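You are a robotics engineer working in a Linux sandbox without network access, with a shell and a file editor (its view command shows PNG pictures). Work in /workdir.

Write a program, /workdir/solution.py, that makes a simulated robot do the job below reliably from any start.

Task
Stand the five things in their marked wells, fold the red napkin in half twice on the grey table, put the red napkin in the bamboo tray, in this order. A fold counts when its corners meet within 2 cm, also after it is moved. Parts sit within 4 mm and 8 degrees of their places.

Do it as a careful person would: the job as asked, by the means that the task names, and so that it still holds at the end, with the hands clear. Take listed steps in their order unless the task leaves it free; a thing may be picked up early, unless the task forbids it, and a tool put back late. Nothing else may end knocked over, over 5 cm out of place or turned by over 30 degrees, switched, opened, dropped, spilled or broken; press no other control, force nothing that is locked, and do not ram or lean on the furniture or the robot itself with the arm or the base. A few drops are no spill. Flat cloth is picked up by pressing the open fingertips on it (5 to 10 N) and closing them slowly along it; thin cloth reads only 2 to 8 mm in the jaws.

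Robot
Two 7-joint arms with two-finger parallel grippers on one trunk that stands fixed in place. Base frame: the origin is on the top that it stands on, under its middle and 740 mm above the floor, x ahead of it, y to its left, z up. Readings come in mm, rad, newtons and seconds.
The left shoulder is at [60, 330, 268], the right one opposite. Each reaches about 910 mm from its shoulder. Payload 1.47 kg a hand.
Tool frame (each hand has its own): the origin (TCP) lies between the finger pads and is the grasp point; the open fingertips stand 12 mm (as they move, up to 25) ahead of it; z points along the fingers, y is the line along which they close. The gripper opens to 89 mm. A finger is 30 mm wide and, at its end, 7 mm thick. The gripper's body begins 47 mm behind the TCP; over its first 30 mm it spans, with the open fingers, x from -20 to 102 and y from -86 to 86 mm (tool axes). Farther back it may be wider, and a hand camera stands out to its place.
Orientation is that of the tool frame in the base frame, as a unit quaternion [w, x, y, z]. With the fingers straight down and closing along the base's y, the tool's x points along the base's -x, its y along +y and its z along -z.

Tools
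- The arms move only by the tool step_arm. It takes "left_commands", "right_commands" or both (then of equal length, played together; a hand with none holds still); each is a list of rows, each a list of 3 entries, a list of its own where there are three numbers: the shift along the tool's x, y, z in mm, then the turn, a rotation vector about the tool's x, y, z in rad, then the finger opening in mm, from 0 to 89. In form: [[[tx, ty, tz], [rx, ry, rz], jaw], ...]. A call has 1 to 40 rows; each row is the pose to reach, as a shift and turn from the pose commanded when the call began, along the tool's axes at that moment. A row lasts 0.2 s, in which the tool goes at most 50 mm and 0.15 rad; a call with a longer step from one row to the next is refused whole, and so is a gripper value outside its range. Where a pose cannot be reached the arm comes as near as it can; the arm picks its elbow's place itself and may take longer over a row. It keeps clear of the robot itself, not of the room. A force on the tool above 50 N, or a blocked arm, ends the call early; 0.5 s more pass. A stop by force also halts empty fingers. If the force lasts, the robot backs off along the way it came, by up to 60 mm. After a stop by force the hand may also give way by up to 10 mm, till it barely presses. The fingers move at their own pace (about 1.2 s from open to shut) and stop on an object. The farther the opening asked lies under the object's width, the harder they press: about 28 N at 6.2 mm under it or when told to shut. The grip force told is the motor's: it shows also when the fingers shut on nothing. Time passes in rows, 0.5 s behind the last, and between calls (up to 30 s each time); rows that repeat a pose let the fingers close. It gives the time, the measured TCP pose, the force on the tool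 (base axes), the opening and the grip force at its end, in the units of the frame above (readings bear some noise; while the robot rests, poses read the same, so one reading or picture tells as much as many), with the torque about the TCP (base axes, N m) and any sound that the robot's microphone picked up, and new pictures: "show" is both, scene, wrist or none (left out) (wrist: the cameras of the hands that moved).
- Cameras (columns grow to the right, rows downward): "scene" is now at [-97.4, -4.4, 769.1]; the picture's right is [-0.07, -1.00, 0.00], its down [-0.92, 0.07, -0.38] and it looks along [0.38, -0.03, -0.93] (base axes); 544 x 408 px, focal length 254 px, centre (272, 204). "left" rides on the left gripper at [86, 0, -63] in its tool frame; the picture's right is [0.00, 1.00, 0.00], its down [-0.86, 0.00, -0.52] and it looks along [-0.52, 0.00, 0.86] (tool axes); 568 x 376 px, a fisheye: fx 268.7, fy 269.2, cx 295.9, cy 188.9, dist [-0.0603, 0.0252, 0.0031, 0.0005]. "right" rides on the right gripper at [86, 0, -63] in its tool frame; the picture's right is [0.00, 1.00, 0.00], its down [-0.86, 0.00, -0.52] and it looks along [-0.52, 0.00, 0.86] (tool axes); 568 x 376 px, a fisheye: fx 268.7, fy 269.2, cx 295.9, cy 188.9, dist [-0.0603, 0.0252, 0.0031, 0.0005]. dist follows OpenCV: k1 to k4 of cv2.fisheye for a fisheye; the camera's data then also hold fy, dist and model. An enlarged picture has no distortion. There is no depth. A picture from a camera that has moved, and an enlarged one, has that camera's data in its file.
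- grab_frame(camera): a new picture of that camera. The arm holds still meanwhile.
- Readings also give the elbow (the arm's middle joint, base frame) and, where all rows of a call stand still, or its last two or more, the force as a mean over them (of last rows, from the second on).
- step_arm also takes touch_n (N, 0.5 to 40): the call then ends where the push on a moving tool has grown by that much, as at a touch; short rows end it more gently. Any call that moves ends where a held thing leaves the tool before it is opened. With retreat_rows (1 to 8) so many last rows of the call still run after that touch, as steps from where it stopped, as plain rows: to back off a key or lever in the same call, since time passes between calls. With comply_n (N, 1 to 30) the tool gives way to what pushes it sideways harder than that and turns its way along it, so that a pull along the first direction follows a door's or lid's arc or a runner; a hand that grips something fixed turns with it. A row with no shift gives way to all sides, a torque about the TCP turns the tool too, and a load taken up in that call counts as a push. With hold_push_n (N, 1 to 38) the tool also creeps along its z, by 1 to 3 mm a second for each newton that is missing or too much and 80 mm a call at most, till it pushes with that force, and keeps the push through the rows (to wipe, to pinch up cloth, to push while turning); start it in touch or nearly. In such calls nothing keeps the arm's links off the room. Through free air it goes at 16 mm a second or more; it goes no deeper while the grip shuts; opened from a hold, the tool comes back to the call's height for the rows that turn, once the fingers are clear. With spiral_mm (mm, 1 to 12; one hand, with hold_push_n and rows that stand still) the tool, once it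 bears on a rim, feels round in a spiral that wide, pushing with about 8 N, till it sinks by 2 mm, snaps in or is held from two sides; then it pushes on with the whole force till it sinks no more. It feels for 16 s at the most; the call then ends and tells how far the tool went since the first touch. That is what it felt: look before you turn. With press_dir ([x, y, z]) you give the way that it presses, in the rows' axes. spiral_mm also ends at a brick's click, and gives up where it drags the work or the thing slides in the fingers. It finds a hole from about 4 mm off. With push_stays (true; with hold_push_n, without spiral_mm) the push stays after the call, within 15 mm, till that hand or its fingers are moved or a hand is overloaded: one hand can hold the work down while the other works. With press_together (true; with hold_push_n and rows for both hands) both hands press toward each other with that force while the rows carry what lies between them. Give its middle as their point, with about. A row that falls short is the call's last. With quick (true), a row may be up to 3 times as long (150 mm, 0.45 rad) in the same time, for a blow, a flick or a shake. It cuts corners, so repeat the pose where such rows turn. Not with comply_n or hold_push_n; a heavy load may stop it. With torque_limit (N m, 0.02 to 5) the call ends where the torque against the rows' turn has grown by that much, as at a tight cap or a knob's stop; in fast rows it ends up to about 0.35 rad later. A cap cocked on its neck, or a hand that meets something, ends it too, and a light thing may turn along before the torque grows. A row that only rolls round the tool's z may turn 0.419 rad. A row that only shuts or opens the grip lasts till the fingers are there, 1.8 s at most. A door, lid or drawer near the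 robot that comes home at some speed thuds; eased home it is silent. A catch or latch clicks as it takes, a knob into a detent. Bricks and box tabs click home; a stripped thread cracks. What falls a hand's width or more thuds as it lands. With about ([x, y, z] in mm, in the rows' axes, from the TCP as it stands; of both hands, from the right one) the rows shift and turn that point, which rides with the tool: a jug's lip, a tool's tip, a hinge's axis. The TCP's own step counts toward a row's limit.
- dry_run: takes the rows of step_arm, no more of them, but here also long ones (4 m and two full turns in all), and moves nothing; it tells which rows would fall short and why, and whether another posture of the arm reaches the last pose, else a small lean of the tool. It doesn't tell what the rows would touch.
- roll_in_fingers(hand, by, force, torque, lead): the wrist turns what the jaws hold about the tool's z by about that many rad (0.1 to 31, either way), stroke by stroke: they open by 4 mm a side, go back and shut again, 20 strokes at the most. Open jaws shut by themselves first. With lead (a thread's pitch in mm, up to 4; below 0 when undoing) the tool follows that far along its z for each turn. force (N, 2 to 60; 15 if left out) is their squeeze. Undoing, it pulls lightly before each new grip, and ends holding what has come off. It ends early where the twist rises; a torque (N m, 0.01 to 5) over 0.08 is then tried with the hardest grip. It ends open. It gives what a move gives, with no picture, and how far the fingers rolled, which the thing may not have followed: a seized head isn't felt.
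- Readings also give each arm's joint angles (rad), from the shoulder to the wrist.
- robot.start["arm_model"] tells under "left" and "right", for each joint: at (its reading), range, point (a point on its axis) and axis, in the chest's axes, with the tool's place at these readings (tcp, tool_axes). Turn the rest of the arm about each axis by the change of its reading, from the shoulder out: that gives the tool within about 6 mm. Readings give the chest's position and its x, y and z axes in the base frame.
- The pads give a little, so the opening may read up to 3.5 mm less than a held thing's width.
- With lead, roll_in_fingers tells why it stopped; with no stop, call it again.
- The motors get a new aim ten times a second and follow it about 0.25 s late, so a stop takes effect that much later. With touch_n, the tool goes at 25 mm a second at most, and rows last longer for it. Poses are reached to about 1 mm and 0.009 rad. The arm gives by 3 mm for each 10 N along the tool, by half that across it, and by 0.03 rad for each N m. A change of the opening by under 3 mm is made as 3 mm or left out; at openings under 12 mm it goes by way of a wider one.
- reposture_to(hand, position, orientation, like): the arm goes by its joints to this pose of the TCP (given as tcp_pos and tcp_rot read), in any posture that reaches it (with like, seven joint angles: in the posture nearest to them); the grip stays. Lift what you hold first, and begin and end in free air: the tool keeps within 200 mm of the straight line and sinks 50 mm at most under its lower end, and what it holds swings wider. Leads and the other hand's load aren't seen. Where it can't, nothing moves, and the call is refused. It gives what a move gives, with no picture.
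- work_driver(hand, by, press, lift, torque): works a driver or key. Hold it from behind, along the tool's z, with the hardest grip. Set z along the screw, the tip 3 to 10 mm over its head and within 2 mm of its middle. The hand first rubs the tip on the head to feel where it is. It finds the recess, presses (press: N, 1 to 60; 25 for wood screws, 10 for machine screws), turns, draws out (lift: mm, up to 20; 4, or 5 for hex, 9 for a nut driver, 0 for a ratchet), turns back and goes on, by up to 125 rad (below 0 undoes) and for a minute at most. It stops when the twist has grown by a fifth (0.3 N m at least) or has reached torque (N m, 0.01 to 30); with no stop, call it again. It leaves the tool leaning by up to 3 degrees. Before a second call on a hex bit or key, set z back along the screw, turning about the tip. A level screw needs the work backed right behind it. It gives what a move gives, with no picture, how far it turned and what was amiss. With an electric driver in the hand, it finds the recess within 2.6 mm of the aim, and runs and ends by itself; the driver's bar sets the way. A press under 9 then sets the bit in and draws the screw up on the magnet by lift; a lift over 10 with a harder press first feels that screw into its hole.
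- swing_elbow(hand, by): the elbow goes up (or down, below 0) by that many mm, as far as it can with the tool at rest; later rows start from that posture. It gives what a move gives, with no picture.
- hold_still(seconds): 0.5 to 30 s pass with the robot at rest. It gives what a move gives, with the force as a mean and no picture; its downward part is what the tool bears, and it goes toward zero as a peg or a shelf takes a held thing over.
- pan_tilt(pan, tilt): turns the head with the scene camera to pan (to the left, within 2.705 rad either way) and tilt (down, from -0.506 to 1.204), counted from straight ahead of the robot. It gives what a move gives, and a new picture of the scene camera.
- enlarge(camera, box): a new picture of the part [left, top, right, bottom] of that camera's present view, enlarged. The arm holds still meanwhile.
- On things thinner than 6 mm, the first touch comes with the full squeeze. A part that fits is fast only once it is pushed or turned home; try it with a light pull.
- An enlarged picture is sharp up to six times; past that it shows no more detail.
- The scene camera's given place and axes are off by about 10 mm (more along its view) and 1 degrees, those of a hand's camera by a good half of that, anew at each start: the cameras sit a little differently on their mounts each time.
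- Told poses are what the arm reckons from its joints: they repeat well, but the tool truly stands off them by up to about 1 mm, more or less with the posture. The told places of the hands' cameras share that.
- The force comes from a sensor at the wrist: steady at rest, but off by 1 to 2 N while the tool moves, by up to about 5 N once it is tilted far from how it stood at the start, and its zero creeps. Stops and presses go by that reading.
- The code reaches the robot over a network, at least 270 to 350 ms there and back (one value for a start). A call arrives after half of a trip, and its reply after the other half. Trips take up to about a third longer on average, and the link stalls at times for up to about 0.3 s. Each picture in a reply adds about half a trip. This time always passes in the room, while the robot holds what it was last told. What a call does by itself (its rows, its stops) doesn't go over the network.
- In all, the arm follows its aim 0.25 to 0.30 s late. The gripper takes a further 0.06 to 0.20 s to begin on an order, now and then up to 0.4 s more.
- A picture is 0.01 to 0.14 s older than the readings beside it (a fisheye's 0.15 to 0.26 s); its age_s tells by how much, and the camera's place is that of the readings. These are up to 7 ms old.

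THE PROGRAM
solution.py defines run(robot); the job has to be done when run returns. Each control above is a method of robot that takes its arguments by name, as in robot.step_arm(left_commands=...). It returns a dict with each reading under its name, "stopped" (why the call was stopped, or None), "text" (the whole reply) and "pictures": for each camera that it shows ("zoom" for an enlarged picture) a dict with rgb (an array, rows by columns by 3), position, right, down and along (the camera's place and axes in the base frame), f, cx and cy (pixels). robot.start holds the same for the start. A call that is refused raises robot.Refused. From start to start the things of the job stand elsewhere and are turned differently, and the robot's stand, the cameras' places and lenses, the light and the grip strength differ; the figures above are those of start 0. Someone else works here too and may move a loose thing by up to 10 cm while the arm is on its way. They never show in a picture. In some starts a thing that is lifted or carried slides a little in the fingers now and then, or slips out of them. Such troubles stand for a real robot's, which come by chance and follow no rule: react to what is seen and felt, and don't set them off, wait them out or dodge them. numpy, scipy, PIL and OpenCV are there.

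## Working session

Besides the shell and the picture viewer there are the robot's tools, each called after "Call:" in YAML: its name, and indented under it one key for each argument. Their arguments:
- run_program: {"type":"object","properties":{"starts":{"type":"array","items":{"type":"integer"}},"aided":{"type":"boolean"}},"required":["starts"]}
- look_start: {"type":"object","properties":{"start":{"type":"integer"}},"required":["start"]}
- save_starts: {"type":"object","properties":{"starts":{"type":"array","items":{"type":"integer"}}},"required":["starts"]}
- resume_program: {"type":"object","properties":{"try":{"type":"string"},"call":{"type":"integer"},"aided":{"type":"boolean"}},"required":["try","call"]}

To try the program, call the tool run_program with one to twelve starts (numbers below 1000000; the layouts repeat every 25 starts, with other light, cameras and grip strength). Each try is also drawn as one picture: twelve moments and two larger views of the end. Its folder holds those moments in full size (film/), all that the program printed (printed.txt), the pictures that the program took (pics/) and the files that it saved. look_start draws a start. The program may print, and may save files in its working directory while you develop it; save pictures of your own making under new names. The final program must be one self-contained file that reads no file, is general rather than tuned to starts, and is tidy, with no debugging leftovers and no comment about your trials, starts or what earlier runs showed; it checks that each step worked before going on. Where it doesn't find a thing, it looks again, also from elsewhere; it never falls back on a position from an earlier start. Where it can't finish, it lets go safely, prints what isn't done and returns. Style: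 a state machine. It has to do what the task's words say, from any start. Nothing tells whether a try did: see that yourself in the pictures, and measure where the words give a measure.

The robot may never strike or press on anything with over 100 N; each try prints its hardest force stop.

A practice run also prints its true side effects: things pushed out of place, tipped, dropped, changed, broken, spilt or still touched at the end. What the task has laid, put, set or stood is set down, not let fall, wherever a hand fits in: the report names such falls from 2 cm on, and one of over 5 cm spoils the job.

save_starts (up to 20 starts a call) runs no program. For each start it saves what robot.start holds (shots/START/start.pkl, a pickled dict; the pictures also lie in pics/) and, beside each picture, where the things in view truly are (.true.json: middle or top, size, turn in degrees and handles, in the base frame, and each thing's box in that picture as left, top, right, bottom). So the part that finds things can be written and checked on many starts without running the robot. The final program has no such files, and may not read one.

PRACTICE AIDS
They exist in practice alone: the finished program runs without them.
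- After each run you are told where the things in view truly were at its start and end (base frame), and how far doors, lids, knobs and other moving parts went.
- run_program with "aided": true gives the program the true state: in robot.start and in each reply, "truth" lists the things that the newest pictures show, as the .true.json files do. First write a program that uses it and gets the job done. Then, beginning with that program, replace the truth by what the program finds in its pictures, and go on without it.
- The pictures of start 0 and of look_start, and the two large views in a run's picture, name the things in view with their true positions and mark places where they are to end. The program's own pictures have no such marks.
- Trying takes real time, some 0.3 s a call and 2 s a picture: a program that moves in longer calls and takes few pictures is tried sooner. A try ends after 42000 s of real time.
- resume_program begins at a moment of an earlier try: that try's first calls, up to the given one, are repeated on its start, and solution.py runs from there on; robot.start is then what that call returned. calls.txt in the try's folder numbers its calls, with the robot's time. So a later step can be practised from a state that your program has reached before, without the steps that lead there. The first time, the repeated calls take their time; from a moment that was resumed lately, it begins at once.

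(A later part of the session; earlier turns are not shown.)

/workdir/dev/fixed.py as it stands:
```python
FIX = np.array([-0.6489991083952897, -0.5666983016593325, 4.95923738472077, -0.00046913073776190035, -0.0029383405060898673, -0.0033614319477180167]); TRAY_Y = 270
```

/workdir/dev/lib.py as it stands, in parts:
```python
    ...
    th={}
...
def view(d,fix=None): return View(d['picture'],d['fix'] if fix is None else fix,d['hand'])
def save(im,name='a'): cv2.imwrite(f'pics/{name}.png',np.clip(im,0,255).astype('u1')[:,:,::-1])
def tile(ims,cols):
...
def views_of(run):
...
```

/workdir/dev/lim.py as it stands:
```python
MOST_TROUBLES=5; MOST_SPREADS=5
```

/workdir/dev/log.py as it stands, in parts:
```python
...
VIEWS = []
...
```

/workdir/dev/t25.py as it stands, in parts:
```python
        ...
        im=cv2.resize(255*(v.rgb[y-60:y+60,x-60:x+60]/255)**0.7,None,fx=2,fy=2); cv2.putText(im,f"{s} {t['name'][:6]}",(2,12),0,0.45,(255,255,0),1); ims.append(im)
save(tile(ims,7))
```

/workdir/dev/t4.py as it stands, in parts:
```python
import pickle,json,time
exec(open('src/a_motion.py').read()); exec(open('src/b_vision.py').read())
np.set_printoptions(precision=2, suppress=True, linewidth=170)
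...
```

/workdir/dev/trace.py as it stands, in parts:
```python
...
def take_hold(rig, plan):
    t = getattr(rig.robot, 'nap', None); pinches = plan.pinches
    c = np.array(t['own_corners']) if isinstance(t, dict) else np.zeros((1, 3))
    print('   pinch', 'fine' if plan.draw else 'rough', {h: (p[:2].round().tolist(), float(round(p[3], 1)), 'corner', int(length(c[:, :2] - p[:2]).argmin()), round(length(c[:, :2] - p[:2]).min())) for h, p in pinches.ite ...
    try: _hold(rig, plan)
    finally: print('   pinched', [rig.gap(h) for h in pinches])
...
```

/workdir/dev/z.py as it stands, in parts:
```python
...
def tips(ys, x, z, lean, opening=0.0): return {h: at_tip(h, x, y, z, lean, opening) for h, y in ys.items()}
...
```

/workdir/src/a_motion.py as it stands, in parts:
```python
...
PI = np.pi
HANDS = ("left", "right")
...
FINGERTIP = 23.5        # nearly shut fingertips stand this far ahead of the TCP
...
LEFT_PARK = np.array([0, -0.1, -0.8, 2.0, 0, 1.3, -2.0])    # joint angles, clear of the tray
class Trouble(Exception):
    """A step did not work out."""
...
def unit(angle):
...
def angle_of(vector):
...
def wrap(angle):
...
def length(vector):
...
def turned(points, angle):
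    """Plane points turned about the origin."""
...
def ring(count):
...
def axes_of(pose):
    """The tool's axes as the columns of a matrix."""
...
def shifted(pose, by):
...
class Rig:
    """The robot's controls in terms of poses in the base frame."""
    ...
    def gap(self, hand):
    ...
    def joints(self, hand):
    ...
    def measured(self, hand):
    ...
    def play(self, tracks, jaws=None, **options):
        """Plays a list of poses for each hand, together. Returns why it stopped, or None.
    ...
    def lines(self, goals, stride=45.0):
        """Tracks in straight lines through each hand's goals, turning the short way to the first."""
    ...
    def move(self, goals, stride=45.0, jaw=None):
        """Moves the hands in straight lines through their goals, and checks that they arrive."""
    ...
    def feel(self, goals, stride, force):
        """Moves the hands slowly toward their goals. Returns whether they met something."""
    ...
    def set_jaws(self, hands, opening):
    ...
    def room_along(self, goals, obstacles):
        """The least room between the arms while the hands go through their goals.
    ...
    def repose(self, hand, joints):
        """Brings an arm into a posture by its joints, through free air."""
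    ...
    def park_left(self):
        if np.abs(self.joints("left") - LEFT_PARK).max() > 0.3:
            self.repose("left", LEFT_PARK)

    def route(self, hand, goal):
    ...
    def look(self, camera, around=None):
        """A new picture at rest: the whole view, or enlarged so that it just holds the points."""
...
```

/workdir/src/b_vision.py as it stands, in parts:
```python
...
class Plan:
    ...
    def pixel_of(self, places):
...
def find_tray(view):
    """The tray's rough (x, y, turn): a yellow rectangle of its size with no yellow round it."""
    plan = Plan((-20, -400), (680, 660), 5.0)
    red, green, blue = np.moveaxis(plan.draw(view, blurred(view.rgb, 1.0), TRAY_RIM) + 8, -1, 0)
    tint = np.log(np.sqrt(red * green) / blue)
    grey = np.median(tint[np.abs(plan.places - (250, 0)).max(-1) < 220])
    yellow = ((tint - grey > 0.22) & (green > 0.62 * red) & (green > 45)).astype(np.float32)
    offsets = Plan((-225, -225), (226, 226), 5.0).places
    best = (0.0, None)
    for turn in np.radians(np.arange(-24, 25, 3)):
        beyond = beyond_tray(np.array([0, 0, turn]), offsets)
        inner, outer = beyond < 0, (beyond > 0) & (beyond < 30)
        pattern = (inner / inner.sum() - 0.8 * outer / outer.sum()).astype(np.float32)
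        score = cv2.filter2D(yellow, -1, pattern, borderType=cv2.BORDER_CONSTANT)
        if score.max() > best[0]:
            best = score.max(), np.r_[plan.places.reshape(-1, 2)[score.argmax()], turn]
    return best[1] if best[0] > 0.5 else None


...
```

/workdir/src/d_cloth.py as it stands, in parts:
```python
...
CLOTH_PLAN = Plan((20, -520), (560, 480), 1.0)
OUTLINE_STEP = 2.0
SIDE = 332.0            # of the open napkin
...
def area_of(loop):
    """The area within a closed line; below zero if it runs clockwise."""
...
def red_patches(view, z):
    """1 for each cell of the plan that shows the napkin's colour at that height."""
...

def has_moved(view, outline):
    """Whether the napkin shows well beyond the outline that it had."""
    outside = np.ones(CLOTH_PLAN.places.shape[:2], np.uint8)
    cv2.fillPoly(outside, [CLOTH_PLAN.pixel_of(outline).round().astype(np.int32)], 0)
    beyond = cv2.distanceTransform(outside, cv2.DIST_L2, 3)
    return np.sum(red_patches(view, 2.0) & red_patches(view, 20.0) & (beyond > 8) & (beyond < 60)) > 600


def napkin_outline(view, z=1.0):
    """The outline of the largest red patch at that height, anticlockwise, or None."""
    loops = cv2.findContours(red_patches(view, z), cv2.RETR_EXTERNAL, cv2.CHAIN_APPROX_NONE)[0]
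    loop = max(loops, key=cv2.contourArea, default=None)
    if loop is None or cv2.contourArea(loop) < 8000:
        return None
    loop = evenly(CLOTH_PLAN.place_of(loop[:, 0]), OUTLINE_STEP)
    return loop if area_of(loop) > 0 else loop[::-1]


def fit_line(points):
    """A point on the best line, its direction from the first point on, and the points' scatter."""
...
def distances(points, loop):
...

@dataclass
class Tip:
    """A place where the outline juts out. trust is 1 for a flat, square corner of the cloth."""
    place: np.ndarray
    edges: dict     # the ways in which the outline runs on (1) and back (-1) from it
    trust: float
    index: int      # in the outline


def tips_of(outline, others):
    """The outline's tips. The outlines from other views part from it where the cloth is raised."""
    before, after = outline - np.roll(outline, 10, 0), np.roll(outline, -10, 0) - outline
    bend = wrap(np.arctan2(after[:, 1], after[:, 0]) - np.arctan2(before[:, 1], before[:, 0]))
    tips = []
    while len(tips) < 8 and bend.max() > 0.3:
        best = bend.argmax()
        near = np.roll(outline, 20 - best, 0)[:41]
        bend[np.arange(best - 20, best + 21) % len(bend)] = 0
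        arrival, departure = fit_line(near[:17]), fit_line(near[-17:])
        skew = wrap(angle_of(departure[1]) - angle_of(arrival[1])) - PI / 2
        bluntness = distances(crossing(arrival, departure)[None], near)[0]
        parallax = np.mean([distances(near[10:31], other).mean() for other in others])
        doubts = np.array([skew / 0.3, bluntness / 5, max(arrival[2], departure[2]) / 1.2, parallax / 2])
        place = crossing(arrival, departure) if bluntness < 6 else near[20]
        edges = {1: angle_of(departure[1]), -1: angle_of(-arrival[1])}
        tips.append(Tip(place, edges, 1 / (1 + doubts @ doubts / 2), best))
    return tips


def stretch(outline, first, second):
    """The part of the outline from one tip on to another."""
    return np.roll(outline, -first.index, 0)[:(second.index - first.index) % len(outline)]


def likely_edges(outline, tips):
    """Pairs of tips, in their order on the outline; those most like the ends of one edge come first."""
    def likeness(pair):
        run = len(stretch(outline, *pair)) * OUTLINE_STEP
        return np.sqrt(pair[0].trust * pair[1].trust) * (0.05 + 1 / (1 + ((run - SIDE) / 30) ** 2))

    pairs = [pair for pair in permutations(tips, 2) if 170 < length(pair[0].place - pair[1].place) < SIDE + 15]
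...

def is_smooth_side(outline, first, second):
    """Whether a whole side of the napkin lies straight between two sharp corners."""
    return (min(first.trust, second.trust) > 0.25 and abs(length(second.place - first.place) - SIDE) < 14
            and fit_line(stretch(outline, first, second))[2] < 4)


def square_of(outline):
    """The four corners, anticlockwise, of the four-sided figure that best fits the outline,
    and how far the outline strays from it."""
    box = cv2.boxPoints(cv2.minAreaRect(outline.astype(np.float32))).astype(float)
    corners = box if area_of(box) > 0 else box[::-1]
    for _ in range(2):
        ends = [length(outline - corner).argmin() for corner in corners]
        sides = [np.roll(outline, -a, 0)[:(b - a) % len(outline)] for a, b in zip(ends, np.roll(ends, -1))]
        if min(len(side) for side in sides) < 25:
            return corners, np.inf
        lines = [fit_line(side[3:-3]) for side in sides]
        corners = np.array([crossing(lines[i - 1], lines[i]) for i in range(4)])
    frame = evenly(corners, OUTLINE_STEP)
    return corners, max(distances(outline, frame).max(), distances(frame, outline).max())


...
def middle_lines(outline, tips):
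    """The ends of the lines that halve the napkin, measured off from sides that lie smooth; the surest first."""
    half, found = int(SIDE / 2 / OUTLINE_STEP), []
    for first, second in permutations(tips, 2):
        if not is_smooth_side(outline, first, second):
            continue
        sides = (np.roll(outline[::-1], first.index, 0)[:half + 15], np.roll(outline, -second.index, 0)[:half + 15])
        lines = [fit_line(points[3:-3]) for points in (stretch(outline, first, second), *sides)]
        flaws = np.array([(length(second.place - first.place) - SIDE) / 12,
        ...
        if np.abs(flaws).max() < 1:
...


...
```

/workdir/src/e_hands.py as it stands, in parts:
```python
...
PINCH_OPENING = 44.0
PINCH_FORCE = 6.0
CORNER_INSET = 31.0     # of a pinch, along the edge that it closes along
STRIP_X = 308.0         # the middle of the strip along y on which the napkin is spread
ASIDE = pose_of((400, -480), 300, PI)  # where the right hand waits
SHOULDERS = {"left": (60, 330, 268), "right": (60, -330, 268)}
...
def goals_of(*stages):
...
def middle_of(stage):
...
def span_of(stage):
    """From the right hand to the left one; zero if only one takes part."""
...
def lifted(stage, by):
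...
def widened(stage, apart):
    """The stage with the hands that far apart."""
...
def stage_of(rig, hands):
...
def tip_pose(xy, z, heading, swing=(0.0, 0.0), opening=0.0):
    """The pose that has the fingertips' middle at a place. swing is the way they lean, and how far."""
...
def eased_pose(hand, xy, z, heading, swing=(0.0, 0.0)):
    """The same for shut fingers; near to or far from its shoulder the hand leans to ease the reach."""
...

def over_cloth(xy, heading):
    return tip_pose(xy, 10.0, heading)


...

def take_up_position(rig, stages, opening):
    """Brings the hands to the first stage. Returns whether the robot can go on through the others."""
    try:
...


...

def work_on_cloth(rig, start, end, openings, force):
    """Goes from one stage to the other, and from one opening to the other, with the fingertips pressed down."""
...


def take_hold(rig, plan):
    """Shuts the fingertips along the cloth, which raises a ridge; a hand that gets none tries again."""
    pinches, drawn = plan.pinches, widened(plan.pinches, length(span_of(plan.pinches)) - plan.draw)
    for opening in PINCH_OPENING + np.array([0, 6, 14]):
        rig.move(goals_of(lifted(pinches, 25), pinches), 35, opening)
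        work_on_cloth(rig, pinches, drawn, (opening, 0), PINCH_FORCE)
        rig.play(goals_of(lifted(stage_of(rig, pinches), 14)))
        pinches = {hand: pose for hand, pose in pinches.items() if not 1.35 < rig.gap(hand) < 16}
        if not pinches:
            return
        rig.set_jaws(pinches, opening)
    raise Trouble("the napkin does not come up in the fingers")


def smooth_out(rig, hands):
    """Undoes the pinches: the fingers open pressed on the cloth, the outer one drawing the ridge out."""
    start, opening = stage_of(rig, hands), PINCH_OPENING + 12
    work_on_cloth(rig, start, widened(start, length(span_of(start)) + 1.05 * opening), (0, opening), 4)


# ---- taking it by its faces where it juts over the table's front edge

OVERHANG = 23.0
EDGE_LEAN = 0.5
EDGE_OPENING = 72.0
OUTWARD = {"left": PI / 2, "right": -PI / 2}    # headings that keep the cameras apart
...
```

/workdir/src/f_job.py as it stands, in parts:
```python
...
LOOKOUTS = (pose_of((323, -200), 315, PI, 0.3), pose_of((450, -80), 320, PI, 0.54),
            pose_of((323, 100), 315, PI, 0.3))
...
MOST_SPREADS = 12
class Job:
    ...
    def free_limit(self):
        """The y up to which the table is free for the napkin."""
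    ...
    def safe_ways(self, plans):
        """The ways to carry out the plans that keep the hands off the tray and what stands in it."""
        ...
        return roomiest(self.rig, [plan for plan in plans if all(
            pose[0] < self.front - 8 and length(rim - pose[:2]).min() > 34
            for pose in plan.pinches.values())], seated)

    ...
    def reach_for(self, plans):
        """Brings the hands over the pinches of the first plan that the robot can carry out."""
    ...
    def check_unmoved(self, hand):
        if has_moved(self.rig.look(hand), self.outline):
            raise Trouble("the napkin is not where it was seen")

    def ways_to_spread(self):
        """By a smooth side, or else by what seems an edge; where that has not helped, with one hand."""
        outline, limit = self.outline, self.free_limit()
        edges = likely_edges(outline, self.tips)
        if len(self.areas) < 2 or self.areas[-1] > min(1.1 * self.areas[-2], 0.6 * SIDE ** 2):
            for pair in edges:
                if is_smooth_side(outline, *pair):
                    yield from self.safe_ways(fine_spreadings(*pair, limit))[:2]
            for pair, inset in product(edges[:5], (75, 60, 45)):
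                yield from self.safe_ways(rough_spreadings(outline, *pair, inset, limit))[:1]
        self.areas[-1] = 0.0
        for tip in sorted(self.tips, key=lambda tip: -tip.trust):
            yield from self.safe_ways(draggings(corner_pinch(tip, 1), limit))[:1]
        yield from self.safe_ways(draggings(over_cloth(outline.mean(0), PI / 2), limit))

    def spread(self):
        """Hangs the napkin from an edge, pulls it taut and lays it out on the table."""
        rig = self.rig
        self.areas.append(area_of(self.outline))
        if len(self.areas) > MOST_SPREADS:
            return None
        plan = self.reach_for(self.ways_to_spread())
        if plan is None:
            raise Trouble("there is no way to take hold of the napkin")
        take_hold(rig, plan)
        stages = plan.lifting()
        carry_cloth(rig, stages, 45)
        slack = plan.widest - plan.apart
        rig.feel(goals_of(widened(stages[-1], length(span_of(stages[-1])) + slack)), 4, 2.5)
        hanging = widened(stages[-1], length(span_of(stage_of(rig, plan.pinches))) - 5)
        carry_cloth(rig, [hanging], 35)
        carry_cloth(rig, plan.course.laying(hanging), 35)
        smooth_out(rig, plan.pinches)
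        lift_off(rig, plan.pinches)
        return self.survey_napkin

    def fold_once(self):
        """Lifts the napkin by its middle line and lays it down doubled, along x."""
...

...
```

```bash
cd /workdir; cp -r src src_v2; python3 - <<'E'
def sub(f,a,b):
    s=open(f).read(); assert s.count(a)==1,(f,a,s.count(a)); open(f,'w').write(s.replace(a,b))
def cut(f,a,b,new):
    s=open(f).read(); i=s.index(a); j=s.index(b,i); open(f,'w').write(s[:i]+new+s[j:])
H='src/e_hands.py'
sub(H,'CORNER_INSET = 31.0 ','CORNER_INSET = 34.0 ')
sub(H,'''STRIP_X = 308.0         # the middle of the strip along y on which the napkin is spread
''','''NEAREST = 138.0         # that the two hands come to each other
STRIP_X = 308.0         # the middle of the strip along y on which the napkin is laid
''')
cut(H,'def over_cloth(','def take_up_position','''def level_pose(hand, xy, z, heading):
    """The same, but the hand only pitches, so that both fingertips can bear on the table."""
    swings = np.outer(sorted(np.linspace(-0.4, 0.4, 41), key=abs), unit(heading))
    swing = swings[np.argmax(length(xy - 270 * np.sin(swings) - SHOULDERS[hand][:2]) > 220)]
    return tip_pose(xy, z + 15 * length(swing), heading, swing)


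def over_cloth(xy, heading):
    return tip_pose(xy, 10.0, heading)


def below(stage):
    """The hands upright over the cloth, with their fingertips where the stage has them."""
    return {hand: over_cloth((pose[:3] + FINGERTIP * axes_of(pose)[:, 2])[:2], pose[3])
            for hand, pose in stage.items()}


def aloft(stage, z, swing=(0.0, 0.0)):
    return {hand: eased_pose(hand, pose[:2], z, pose[3], swing) for hand, pose in stage.items()}


def bearing(stage, z=10.0):
    return {hand: level_pose(hand, pose[:2], z, pose[3]) for hand, pose in stage.items()}


def holds_cloth(rig, hand):
    return rig.jaw[hand] == 0 and 0.5 < rig.gap(hand) < 16


def carry_cloth(rig, stages, stride):
    """Takes held cloth through the stages; one on the way that an arm cannot quite reach is passed by."""
    while stages:
        stopped = rig.play(rig.lines(goals_of(*stages), stride))
        misses = [max(length(rig.measured(hand)[0] - pose[:3]) for hand, pose in stage.items()) for stage in stages]
        if stopped or not all(holds_cloth(rig, hand) for hand in stages[0]):
            raise Trouble(stopped or "a hand does not hold the napkin")
        if np.argmin(misses) == len(stages) - 1 and misses[-1] > 20:
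            raise Trouble("a hand fell short with the napkin")
        stages = stages[np.argmin(misses) + 1:]


def lift_off(rig, hands, aside=(0, 0)):
    poses = {hand: shifted(rig.pose(hand), aside) for hand in hands}
    stages = [lifted(poses, 12), aloft(below(poses), 75), aloft(below(poses), 150)]
    if rig.play(rig.lines(goals_of(*stages), 35)):
        rig.move(goals_of(*stages[1:]), 35)


''')
sub(H,'''def take_up_position(rig, stages, opening):
    """Brings the hands to the first stage. Returns whether the robot can go on through the others."""''','''def take_up_position(rig, stages, opening):
    """Brings the hands to the first stage. Returns whether the robot can go on through the others."""''')
cut(H,'@dataclass\nclass Course','def work_on_cloth','''@dataclass
class Course:
    """How hanging cloth is laid out: the hands go from start along way, sinking, and it trails them."""
    start: np.ndarray
    way: float
    profile: tuple      # how far along, and how high, the fingertips are at each stage
    heading: float      # of the hands, or the opposite of it
    lean: float = 0.0   # of the fingers toward the trailing cloth, at the end
    drift: float = 0.0  # of the start along x, for each mm that the hands are apart


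def along_the_table(end, way, drop, heading, **others):
    """For cloth that hangs drop below the fingertips. Its lower edge is dragged, so as not to curl under."""
    profile = ((0, drop + 25), (20, drop), (70, drop - 28), (drop + 25, 34), (drop + 45, 15))
    return Course(end - (drop + 45) * unit(way), way, profile, heading, **others)


def over_the_edge(front, y):
    """Toward the robot from beyond the table, whose edge strokes out what is turned under."""
    profile = ((0, SIDE), (0, 140), (55, 125), (150, 60), (SIDE + 12, 28), (SIDE + 37, 15))
    return Course(np.array([front + 45, y]), PI, profile, 0.0)


@dataclass
class Handling:
    """A plan for pinching the cloth, lifting it and laying it out anew."""
    pinches: dict
    course: Course
    apart: float = 0.0  # the hands, when they have pinched
    widest: float = 0.0  # and at the most, when they have pulled the cloth taut

    def swung(self, share, apart):
        """The hands on their way from the pinches (share 0) round to the course's start (share 1)."""
        course, stage, turn = self.course, widened(self.pinches, apart), 0.0
        middle, start = middle_of(stage), course.start + (course.drift * apart, 0)
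        if len(stage) == 2:
            turn = (course.way + PI / 4) % PI - PI / 4 - wrap(angle_of(span_of(stage)) - PI / 2)
        return {hand: over_cloth(middle + share * (start - middle) + turned(pose[:2] - middle, share * turn),
                                 pose[3] + share * (turn + wrap(2 * (course.heading - pose[3] - turn)) / 2))
                for hand, pose in stage.items()}

    def lifting(self):
        return [aloft(self.swung(share, self.apart - 4), 20 + rise * (self.course.profile[0][1] - 20))
                for share, rise in ((0, 0.2), (0, 0.5), (0.08, 0.8), (0.3, 1), (0.65, 1), (1, 1))]

    def laying(self, apart):
        course, hanging = self.course, self.swung(1, apart)
        way, run = unit(course.way), course.profile[-1][0]
        return [aloft({hand: shifted(pose, ahead * way) for hand, pose in hanging.items()},
                      z, -course.lean * ahead / run * way) for ahead, z in course.profile]

    def stages(self):
        """All that the hands may have to go through, with the cloth at its widest and its narrowest."""
        narrow = self.laying(self.apart)[::-1] if self.widest > self.apart + 50 else []
        return [aloft(self.pinches, 150), bearing(self.pinches), *self.lifting(), *self.laying(self.widest), *narrow]

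    def turned_hands(self):
        """The same plan for each way round that the hands can be."""
        for turns in product((0, PI), repeat=len(self.pinches)):
            yield replace(self, pinches={hand: pose + [0, 0, 0, turn, 0, 0]
                                         for (hand, pose), turn in zip(self.pinches.items(), turns)})


def roomiest(rig, plans, obstacles):
    """Those ways to carry out the plans that the arms can follow, the roomiest first."""
    plans = [way for plan in plans for way in plan.turned_hands()]
    rooms = [rig.room_along(goals_of(*plan.stages()), obstacles) for plan in plans]
    return [plans[i] for i in np.argsort(rooms)[::-1] if rooms[i] > 5]


def edge_pinch(place, along, side):
    """A pinch that closes along an edge, which has the cloth to its left (side 1) or right (-1)."""
    inward = along + side * PI / 2
    return over_cloth(place + 14 * unit(inward), inward)


def corner_pinch(tip, side):
    """A pinch at a tip, on the edge that leaves it (side 1) or comes to it (-1)."""
    return edge_pinch(tip.place + CORNER_INSET * unit(tip.edges[side]), tip.edges[side], side)


def spreadings(one, other, widest, front, limit):
    """Plans for laying the cloth out, same face up and short of y = limit, by two pinches in their
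    order on the outline: over the table's edge, and either way along the table."""
    drop, apart = SIDE - 30, max(length(one[:2] - other[:2]) - PINCH_OPENING, NEAREST)
    courses = [over_the_edge(front, limit - SIDE / 2),
               *[along_the_table(np.array([front - 74, y]), way, drop, PI / 2, drift=-0.5)
                 for y, way in ((limit - drop - 43, -PI / 2), (limit - 25, PI / 2))]]
    return [Handling(dict(zip(HANDS, order)), course, apart, max(widest, apart))
            for order, course in zip(((one, other), (one, other), (other, one)), courses)]


def side_spreadings(first, second, front, limit):
    """By the two corners of a side that lies smooth."""
    one, other = corner_pinch(first, 1), corner_pinch(second, -1)
    return spreadings(one, other, length(one[:2] - other[:2]) - PINCH_OPENING + 25, front, limit)


def rough_spreadings(outline, first, second, inset, front, limit):
    """By the edge between two tips. Only the surer corner is pinched itself, for a tip that is a fold
    would keep its crease; the other hand stays inset from its tip."""
    edge, steps = stretch(outline, first, second), int(inset / OUTLINE_STEP)
    pinches, run = [], len(edge) * OUTLINE_STEP - PINCH_OPENING
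    for tip, other, side in ((first, second, 1), (second, first, -1)):
        if tip.trust > other.trust:
            pinches.append(corner_pinch(tip, side))
            run -= CORNER_INSET
        else:
            place, way, _ = fit_line(edge[::side][steps - 10:steps + 11])
            pinches.append(edge_pinch(place, angle_of(way), side))
            run -= inset
    roomy = length(pinches[0][:2] - pinches[1][:2]) > NEAREST and run > NEAREST
    return spreadings(*pinches, min(run + 50, SIDE - 80), front, limit)[1:] if roomy else []


def draggings(pinch, limit):
    """By one hand; a corner comes to lie at the trailing end."""
    course = along_the_table(np.array([STRIP_X, limit - 25]), PI / 2, SIDE + 40, PI / 2)
    return [Handling({hand: pinch}, course) for hand in HANDS]


def halvings(ends, y):
    """Plans for lifting the cloth by the line between two places on its edges, so that it hangs
    doubled, and for laying it down with the fold at y."""
    along = angle_of(ends[1] - ends[0])
    poses = [over_cloth(end + side * 16 * unit(along), along) for end, side in zip(ends, (1, -1))]
    apart = length(poses[0][:2] - poses[1][:2])
    course = along_the_table(np.array([STRIP_X, y + PINCH_OPENING / 2]), -PI / 2, (SIDE - PINCH_OPENING) / 2,
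                             0.0, lean=0.5)
    return [Handling(dict(zip(HANDS, order)), course, apart, apart - 4) for order in (poses, poses[::-1])]


''')
cut(H,'def take_hold','# ---- taking it by its faces','''def take_hold(rig, plan):
    """Shuts the fingertips along the cloth, which raises a ridge; a hand that gets none tries again."""
    pinches, drawn = bearing(plan.pinches), bearing(widened(plan.pinches, plan.apart))
    for opening in PINCH_OPENING + np.array([0, 6, 14]):
        rig.move(goals_of(lifted(pinches, 25), pinches), 35, opening)
        work_on_cloth(rig, pinches, drawn, (opening, 0), PINCH_FORCE)
        rig.play(goals_of(lifted(stage_of(rig, pinches), 14)))
        pinches = {hand: pose for hand, pose in pinches.items() if not 1.35 < rig.gap(hand) < 16}
        if not pinches:
            return
        rig.set_jaws(pinches, opening)
    raise Trouble("the napkin does not come up in the fingers")


def smooth_out(rig, hands):
    """Undoes the pinches. The hands come down inward, so that the loose ends trail outward; then the
    fingers open pressed on the cloth, and the outer ones draw the ridges out."""
    stage, opening = below(stage_of(rig, hands)), PINCH_OPENING + 12
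    apart = length(span_of(stage))
    start = bearing(widened(stage, apart - 14), 4)
    rig.play(rig.lines(goals_of(bearing(stage, 14), start), 6))
    work_on_cloth(rig, start, bearing(widened(stage, apart + opening + 3), 4), (0, opening), 4)


''')
C='src/d_cloth.py'
cut(C,'def has_moved','def napkin_outline','''def has_moved(view, outline, height):
    """Whether the napkin, at most that high, shows well beyond the outline that it had."""
    outside = np.ones(CLOTH_PLAN.places.shape[:2], np.uint8)
    cv2.fillPoly(outside, [CLOTH_PLAN.pixel_of(outline).round().astype(np.int32)], 0)
    distance, places = cv2.distanceTransform(outside, cv2.DIST_L2, 3), CLOTH_PLAN.places
    rays = [places + (view.place[:2] - places) * z / view.place[2] for z in np.linspace(0, height, 4)]
    beyond = np.min([cv2.remap(distance, CLOTH_PLAN.pixel_of(ray).astype(np.float32), None, 1) for ray in rays], 0)
    return np.sum(red_patches(view, 0.0) & (beyond > 8) & (beyond < 60)) > 600


''')
cut(C,'def is_smooth_side','def square_of','''def smooth_sides(outline, tips):
    """Pairs of tips between which a whole side of the napkin lies straight, with the next sides
    running off square. Each comes with how far the outline strays from that."""
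    sides = []
    for first, second in permutations(tips, 2):
        run = second.place - first.place
        if abs(length(run) - SIDE) < 16 and len(stretch(outline, first, second)) * OUTLINE_STEP < 1.2 * SIDE:
            inward = turned(run, PI / 2) / 4
            bends = (first.place + inward, first.place, second.place, second.place + inward)
            stray = distances(np.vstack([np.linspace(a, b, 12) for a, b in zip(bends, bends[1:])]), outline).max()
            sides.append((stray + abs(length(run) - SIDE) / 2, first, second))
    return [side for side in sides if side[0] < 18]


''')
sub(C,'''    for first, second in permutations(tips, 2):
        if not is_smooth_side(outline, first, second):
            continue
''','''    for _, first, second in smooth_sides(outline, tips):
''')
sub('src/b_vision.py','''    grey = np.median(tint[np.abs(plan.places - (250, 0)).max(-1) < 220])
''','''    table = np.abs(plan.places - (250, 0)).max(-1) < 220
    grey = np.median(tint[table & (red / green < 1.25 * np.percentile((red / green)[table], 10))])
''')
sub('src/a_motion.py','''        if np.abs(self.joints("left") - LEFT_PARK).max() > 0.3:
            self.repose("left", LEFT_PARK)
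''','''        """Takes the left arm out of the way; where no way is found, from a little farther to the left."""
        for attempts_left in (3, 2, 1, 0) if np.abs(self.joints("left") - LEFT_PARK).max() > 0.3 else ():
            try:
                return self.repose("left", LEFT_PARK)
            except Trouble:
                if not attempts_left:
                    raise
                self.play(self.lines({"left": [self.pose("left") + (15, 90, 40, 0, 0, 0)]}))
''')
J='src/f_job.py'
sub(J,'''            pose[0] < self.front - 8 and length(rim - pose[:2]).min() > 34
''','''            pose[0] + 12 + 16 * abs(np.sin(pose[3])) < self.front and length(rim - pose[:2]).min() > 34
''')
sub(J,'''        if has_moved(self.rig.look(hand), self.outline):
''','''        if has_moved(self.rig.look(hand), self.outline, 20 if self.folds else 55):
''')
cut(J,'    def ways_to_spread','    def fold_once','''    def ways_to_spread(self):
        """By a smooth side, over the table's edge if it can be; or else by what seems an edge; where
        that has not helped for a while, with one hand."""
        outline, table = self.outline, (self.front, self.free_limit())
        plans = [(stray + 7 * (plan.course.way != PI), plan) for stray, *pair in smooth_sides(outline, self.tips)
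                 for plan in side_spreadings(*pair, *table)]
        for _, plan in sorted(plans, key=lambda entry: entry[0]):
            yield from self.safe_ways([plan])[:2]
        if len(self.areas) % 4 or max(self.areas[-2:]) > 0.55 * SIDE ** 2:
            for pair, inset in product(likely_edges(outline, self.tips)[:6], (95, 75, 55)):
                yield from self.safe_ways(rough_spreadings(outline, *pair, inset, *table))[:1]
        for tip in sorted(self.tips, key=lambda tip: -tip.trust):
            yield from self.safe_ways(draggings(corner_pinch(tip, 1), table[1]))[:1]
        yield from self.safe_ways(draggings(over_cloth(outline.mean(0), PI / 2), table[1]))

    def spread(self):
        """Hangs the napkin from an edge, pulls it taut and lays it out on the table."""
        rig = self.rig
        self.areas.append(area_of(self.outline))
        if len(self.areas) > MOST_SPREADS:
            return None
        plan = self.reach_for(self.ways_to_spread())
        if plan is None:
            raise Trouble("there is no way to take hold of the napkin")
        take_hold(rig, plan)
        carry_cloth(rig, plan.lifting(), 45)
        rig.feel(goals_of(plan.laying(plan.widest)[0]), 4, 2.5)
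        taut = length(span_of(below(stage_of(rig, plan.pinches))))
        carry_cloth(rig, plan.laying(taut - 5), 35)
        smooth_out(rig, plan.pinches)
        lift_off(rig, plan.pinches)
        return self.survey_napkin

''')
sub(J,'''        stages = plan.lifting()
        carry_cloth(rig, stages, 25)
        carry_cloth(rig, plan.course.laying(stages[-1]), 25)
''','''        carry_cloth(rig, plan.lifting(), 25)
        carry_cloth(rig, plan.laying(plan.widest), 25)
''')
E
cat dev/t20.py; cat dev/t22.py
```

```text
exec(open('dev/lib.py').read())
import os
def surveys(run):
    V=[d for d in views_of(run) if d['tag']=='survey_napkin']; out=[]
    for a,b,c in zip(V,V[1:],V[2:]):
        if all(length(d['hand'][0]-L[:3])<9 for d,L in zip((a,b,c),LOOKOUTS)): out.append((a,b,c))
    return out
if __name__=='__main__':
    data=[]
    for r in sys.argv[2:]:
      for d in sorted(glob.glob(f'runs/{r}*')):
        run=os.path.basename(d)
        for k,tri in enumerate(surveys(run)):
            o=[napkin_outline(view(x)) for x in tri]
            if any(x is None for x in o): continue
            t=[t for t in tri[1]['truth'] or [] if t['name']=='red napkin']
            data.append(dict(run=run,k=k,n=tri[1]['n'],outlines=o,true=np.array(t[0]['own_corners']) if t else None,view=tri[1]))
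    pickle.dump(data,open(sys.argv[1],'wb')); print(len(data))
# offline: which spread is planned for each surveyed state
exec(open('dev/lib.py').read())
class Fake:
    start=S0; Refused=RuntimeError
ims=[]; P=Plan((110,-330),(530,130),1.6)
for d in load(sys.argv[1]):
    if not eval(sys.argv[2]): continue
    s=int(d['run'].split('start')[1]); job=Job(Fake()); job.front=495.; job.tray=np.array([300.5,things(s)['bamboo tray']['centre'][1] if 'bamboo tray' in things(s) else 270,0.])
    a,o,b=d['outlines']; job.outline=o; job.tips=tips_of(o,(a,b)); job.areas=[area_of(o)]; t0=time.time()
    if lies_open(o): plan=next((w for e in middle_lines(o,job.tips) for w in job.safe_ways(halvings(e,job.free_limit()-205))),None); what='fold'
    else: plan=next(job.ways_to_spread(),None); what='one' if plan and len(plan.pinches)==1 else 'fine' if plan and plan.draw else 'rough'
    v=view(d['view']); im=np.ascontiguousarray(np.clip(P.draw(v,v.rgb,1.0)[::-1,::-1]*1.25,0,255)); px=lambda p:tuple(int(a) for a in (np.array(im.shape[1::-1])-1-P.pixel_of(p[:2])))
    if plan:
        for h,p in plan.pinches.items():
            for sg in (-1,1):
                c=p[:2]+sg*25*unit(p[3]+PI/2); cv2.line(im,px(c-15*unit(p[3])),px(c+15*unit(p[3])),(0,255,255) if h=='left' else (0,0,255),2)
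        print(d['run'][-2:],d['k'],what,'end',plan.course.end,'apart',round(plan.apart),round(plan.widest),f'{time.time()-t0:.1f}s')
    for c in d['true']: cv2.circle(im,px(c),2,(0,255,0),-1)
    cv2.putText(im,f"{d['run'][-2:]} {d['k']} {what}",(2,12),0,0.4,(255,255,0),1); ims.append(im)
save(tile(ims,5))
```

```bash
cd /workdir; python3 dev/t20.py pics/surv057.pkl 057; python3 - <<'E'
s=open('dev/t22.py').read()
s=s.replace("job.front=495.","job.front=500.6").replace("'fine' if plan and plan.draw else 'rough'","'none' if not plan else ('edge' if plan.course.way==PI else 'y')+('F' if any(1 for _,*p in smooth_sides(o,job.tips) for q in side_spreadings(*p,job.front,job.free_limit()) if q.widest==plan.widest) else 'R')")
s=s.replace("'end',plan.course.end,","'way',round(plan.course.way,1),[round(p[3]%(2*PI),1) for p in plan.pinches.values()],[round(x[0]) for x in smooth_sides(o,job.tips)],").replace("save(tile(ims,5))","save(tile(ims,7))").replace(",1.6)",",2.0)")
open('dev/t22.py','w').write(s)
E
time python3 dev/t22.py pics/surv057.pkl "d['k']<2 or d['k']==2 and d['run'][-2:] in ('t1','t2','t7','13')" | sed 's/np.float64//g'
```

```text
56
t1 0 yR way 1.6 [(1.6), (0.4)] [] apart 138 201 0.3s
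t1 1 yR way 1.6 [(0.3), (4.0)] [12] apart 160 211 1.3s
t1 2 yR way -1.6 [(1.7), (4.9)] [15] apart 199 252 1.0s
11 0 yR way 1.6 [(1.6), (0.2)] [] apart 138 205 0.2s
11 1 yR way -1.6 [(3.1), (0.0)] [6] apart 184 243 0.5s
13 0 yR way 1.6 [(4.5), (5.7)] [] apart 138 249 0.4s
13 1 yR way -1.6 [(3.2), (0.1)] [16] apart 165 229 0.4s
13 2 yR way 1.6 [(5.4), (4.4)] [] apart 171 249 1.0s
t2 0 yR way 1.6 [(5.1), (0.4)] [] apart 138 215 0.3s
t2 1 edgeF way 3.1 [(6.1), (0.0)] [14] apart 209 234 0.2s
t2 2 yR way -1.6 [(3.0), (0.4)] [] apart 175 247 0.6s
t3 0 yR way 1.6 [(2.0), (0.6)] [] apart 138 205 0.3s
t3 1 edgeF way 3.1 [(0.2), (0.0)] [12] apart 212 237 0.2s
t4 0 yR way 1.6 [(4.6), (5.9)] [] apart 138 223 0.2s
t4 1 yR way 1.6 [(5.4), (0.0)] [] apart 138 252 1.0s
t5 0 yR way 1.6 [(1.3), (5.6)] [] apart 138 227 0.2s
t5 1 yR way 1.6 [(0.1), (0.1)] [8] apart 138 199 0.8s
t6 0 yR way 1.6 [(4.6), (0.0)] [] apart 138 223 0.2s
t6 1 yR way -1.6 [(6.3), (0.0)] [8] apart 185 245 0.9s
t7 0 yR way 1.6 [(4.4), (5.9)] [] apart 138 243 0.2s
t7 1 yR way -1.6 [(0.1), (0.1)] [11] apart 167 227 0.7s
t7 2 yR way -1.6 [(2.7), (0.0)] [] apart 155 221 0.5s
t8 0 yR way 1.6 [(1.4), (6.2)] [] apart 138 209 0.2s
t8 1 yR way -1.6 [(1.5), (4.9)] [15] apart 181 245 0.7s
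real	0m13.212s
user	0m13.150s
sys	0m0.140s
```

View /workdir/pics/a.png

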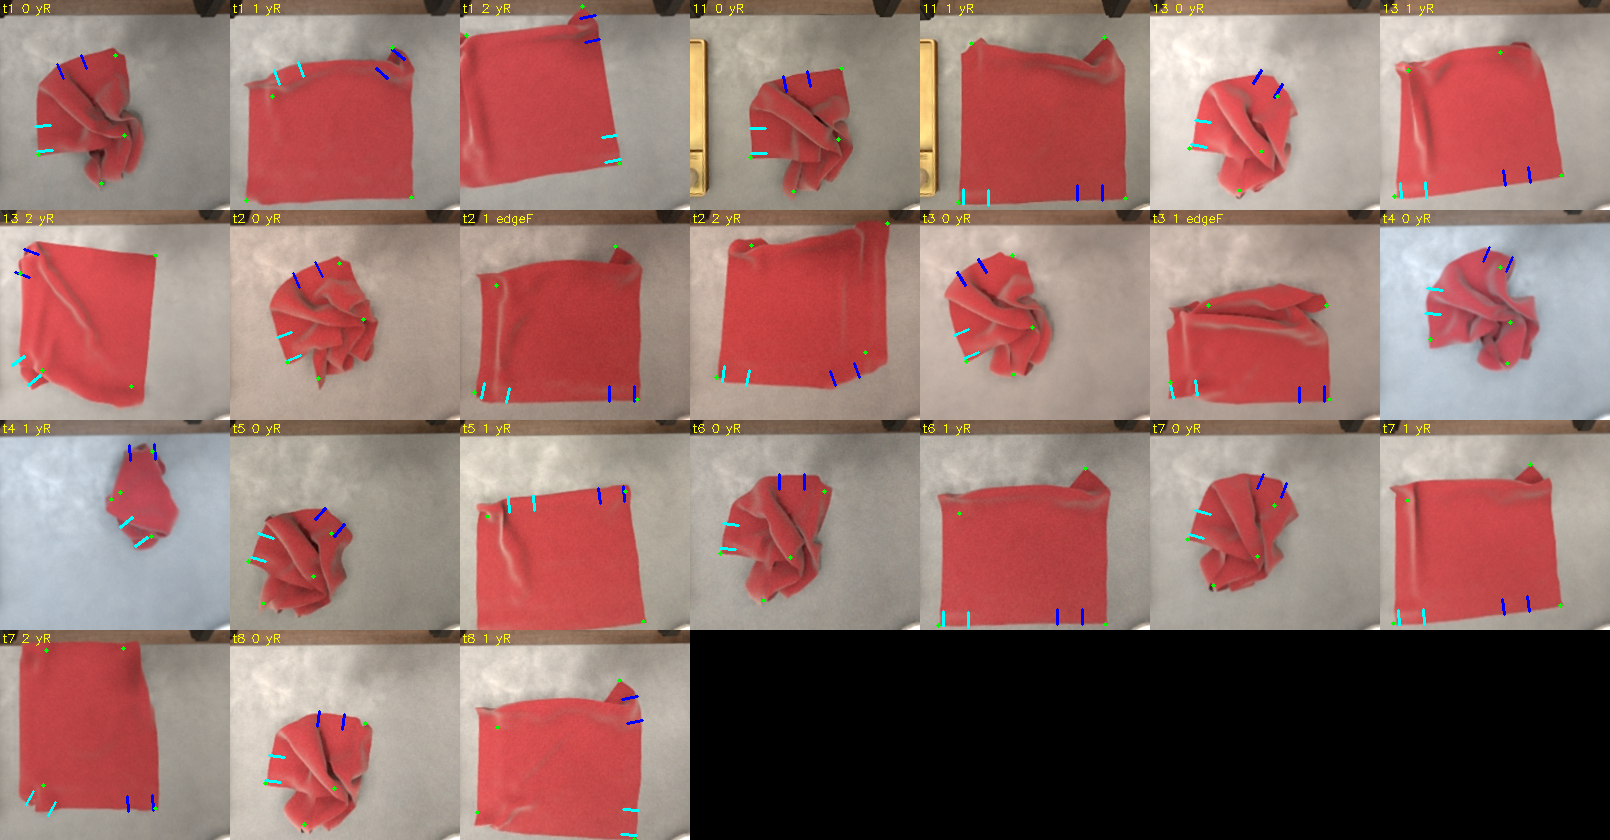

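```bash
cd /workdir; sed -i 's/return \[side for side in sides if side\[0\] < 18\]/return [side for side in sides if side[0] < 24]/' src/d_cloth.py
sed -i "s/'fine' if plan.draw else 'rough'/'edge' if plan.course.way == PI else 'half' if plan.course.lean else 'y'/" dev/trace.py
cat > dev/spy2.py <<'E'
# dev: a scene picture of the hanging napkin
_feel3 = Rig.feel
def _feel4(self, goals, *a):
    r = _feel3(self, goals, *a)
    if getattr(self, 'tag', '') == 'spread' and self.measured('right')[0][0] > 490:
        p = self.robot.pan_tilt(pan=-0.1, tilt=0.8)['pictures']['scene']
        v = self.robot.enlarge(camera='scene', box=[202, 120, 342, 260])['pictures']['zoom']
        VIEWS.append(dict(picture=dict(v, rgb=cv2.imencode('.png', np.asarray(v['rgb'], np.uint8))[1]), n=self.robot.n, tag='hang'))
    return r
Rig.feel = _feel4
E
echo "MOST_TROUBLES=4; MOST_SPREADS=5" > dev/lim.py; python3 build.py dev/log.py dev/fixed.py dev/trace.py dev/spy2.py dev/lim.py
python3 - <<'E'
exec(open('/workdir/dev/lib.py').read())
V=[d for d in views_of('057_start2') if d['tag']=='locate_tray']
print([None if (t:=find_tray(view(d))) is None else t.round(2).tolist() for d in V[:8]])
for s in (1,3,5,11,13,7):
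    V=[d for d in views_of(f'057_start{s}') if d['tag'] in('locate_tray','survey_napkin') and length(d['hand'][0]-LOOKOUTS[2][:3])<9]
    print(s,[None if (t:=find_tray(view(d))) is None else t[:2].round().tolist() for d in V[:7]])
# has_moved on unmoved napkins
for s in (4,1,3,5,6,7,8,11,13):
    V=views_of(f'057_start{s}'); o=None; out=[]
    for d in V:
        if d['tag']=='survey_napkin' and length(d['hand'][0]-LOOKOUTS[1][:3])<9: o=napkin_outline(view(d))
        if d['tag']=='spread' and o is not None: v=view(d); out.append((int(has_moved(v,o,55)),[int(has_moved(v,o+sh,55)) for sh in 40*ring(4)]))
    print(s,out)
E
```

```text
2057 lines
[[300.0, 255.0, 0.0], [300.0, 265.0, 0.0], [300.0, 260.0, 0.0], [295.0, 255.0, 0.05], [300.0, 250.0, 0.05], None, None, [300.0, 265.0, 0.0]]
1 [[295.0, 275.0], [300.0, 265.0], [295.0, 265.0], [300.0, 265.0], [300.0, 265.0], [300.0, 265.0], [295.0, 265.0]]
3 [[300.0, 330.0], [300.0, 315.0], [300.0, 315.0], [300.0, 315.0], [300.0, 315.0], [300.0, 315.0], [300.0, 315.0]]
5 [[295.0, 325.0], [295.0, 315.0], [295.0, 315.0], [295.0, 315.0], [295.0, 315.0], [295.0, 315.0], [295.0, 315.0]]
11 [[295.0, 215.0], [300.0, 220.0], [300.0, 220.0], [300.0, 220.0], [300.0, 220.0], [300.0, 220.0], [300.0, 220.0]]
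13 [[300.0, 270.0], [300.0, 265.0], [300.0, 265.0], [300.0, 265.0], [300.0, 265.0], [300.0, 265.0], [300.0, 265.0]]
7 [[305.0, 260.0], [300.0, 265.0], [300.0, 265.0], [300.0, 265.0], [300.0, 265.0], [300.0, 265.0], [300.0, 265.0]]
4 [(0, [0, 1, 1, 1]), (0, [1, 1, 1, 1]), (0, [1, 1, 1, 1]), (0, [1, 1, 1, 1]), (0, [1, 1, 1, 1])]
1 [(0, [0, 1, 1, 1]), (0, [0, 1, 1, 0]), (0, [0, 1, 1, 0]), (0, [1, 1, 1, 0]), (0, [1, 0, 1, 0])]
3 [(0, [0, 1, 1, 1]), (0, [0, 1, 1, 0]), (0, [0, 1, 1, 0]), (0, [1, 1, 1, 0]), (0, [0, 1, 1, 1])]
5 [(0, [0, 1, 1, 1]), (0, [0, 1, 1, 0]), (0, [1, 1, 0, 1]), (0, [1, 1, 1, 0]), (0, [0, 1, 1, 1])]
6 [(0, [0, 1, 1, 1]), (0, [0, 1, 1, 0]), (0, [1, 1, 1, 0]), (0, [1, 0, 1, 0]), (0, [1, 1, 1, 0])]
7 [(0, [0, 1, 1, 0]), (0, [0, 1, 1, 0]), (0, [1, 1, 0, 0]), (0, [0, 1, 1, 1]), (0, [0, 1, 1, 1])]
8 [(0, [0, 1, 1, 1]), (0, [0, 1, 1, 0]), (0, [0, 1, 1, 1]), (0, [1, 1, 1, 0]), (0, [0, 0, 1, 1])]
11 [(0, [0, 1, 1, 1]), (0, [0, 1, 1, 1]), (0, [1, 1, 1, 0]), (0, [0, 1, 1, 1]), (0, [0, 0, 1, 1])]
13 [(0, [0, 1, 1, 0]), (0, [0, 1, 1, 0]), (0, [0, 0, 1, 1]), (0, [0, 1, 1, 0]), (0, [0, 1, 1, 0])]
```

```bash
cd /workdir; sed -i 's/self.outline, 20 if self.folds else 55)/self.outline, 25 if self.folds or lies_open(self.outline) else 55)/' src/f_job.py; python3 build.py dev/log.py dev/fixed.py dev/trace.py dev/spy2.py dev/lim.py
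```

```text
2057 lines
```

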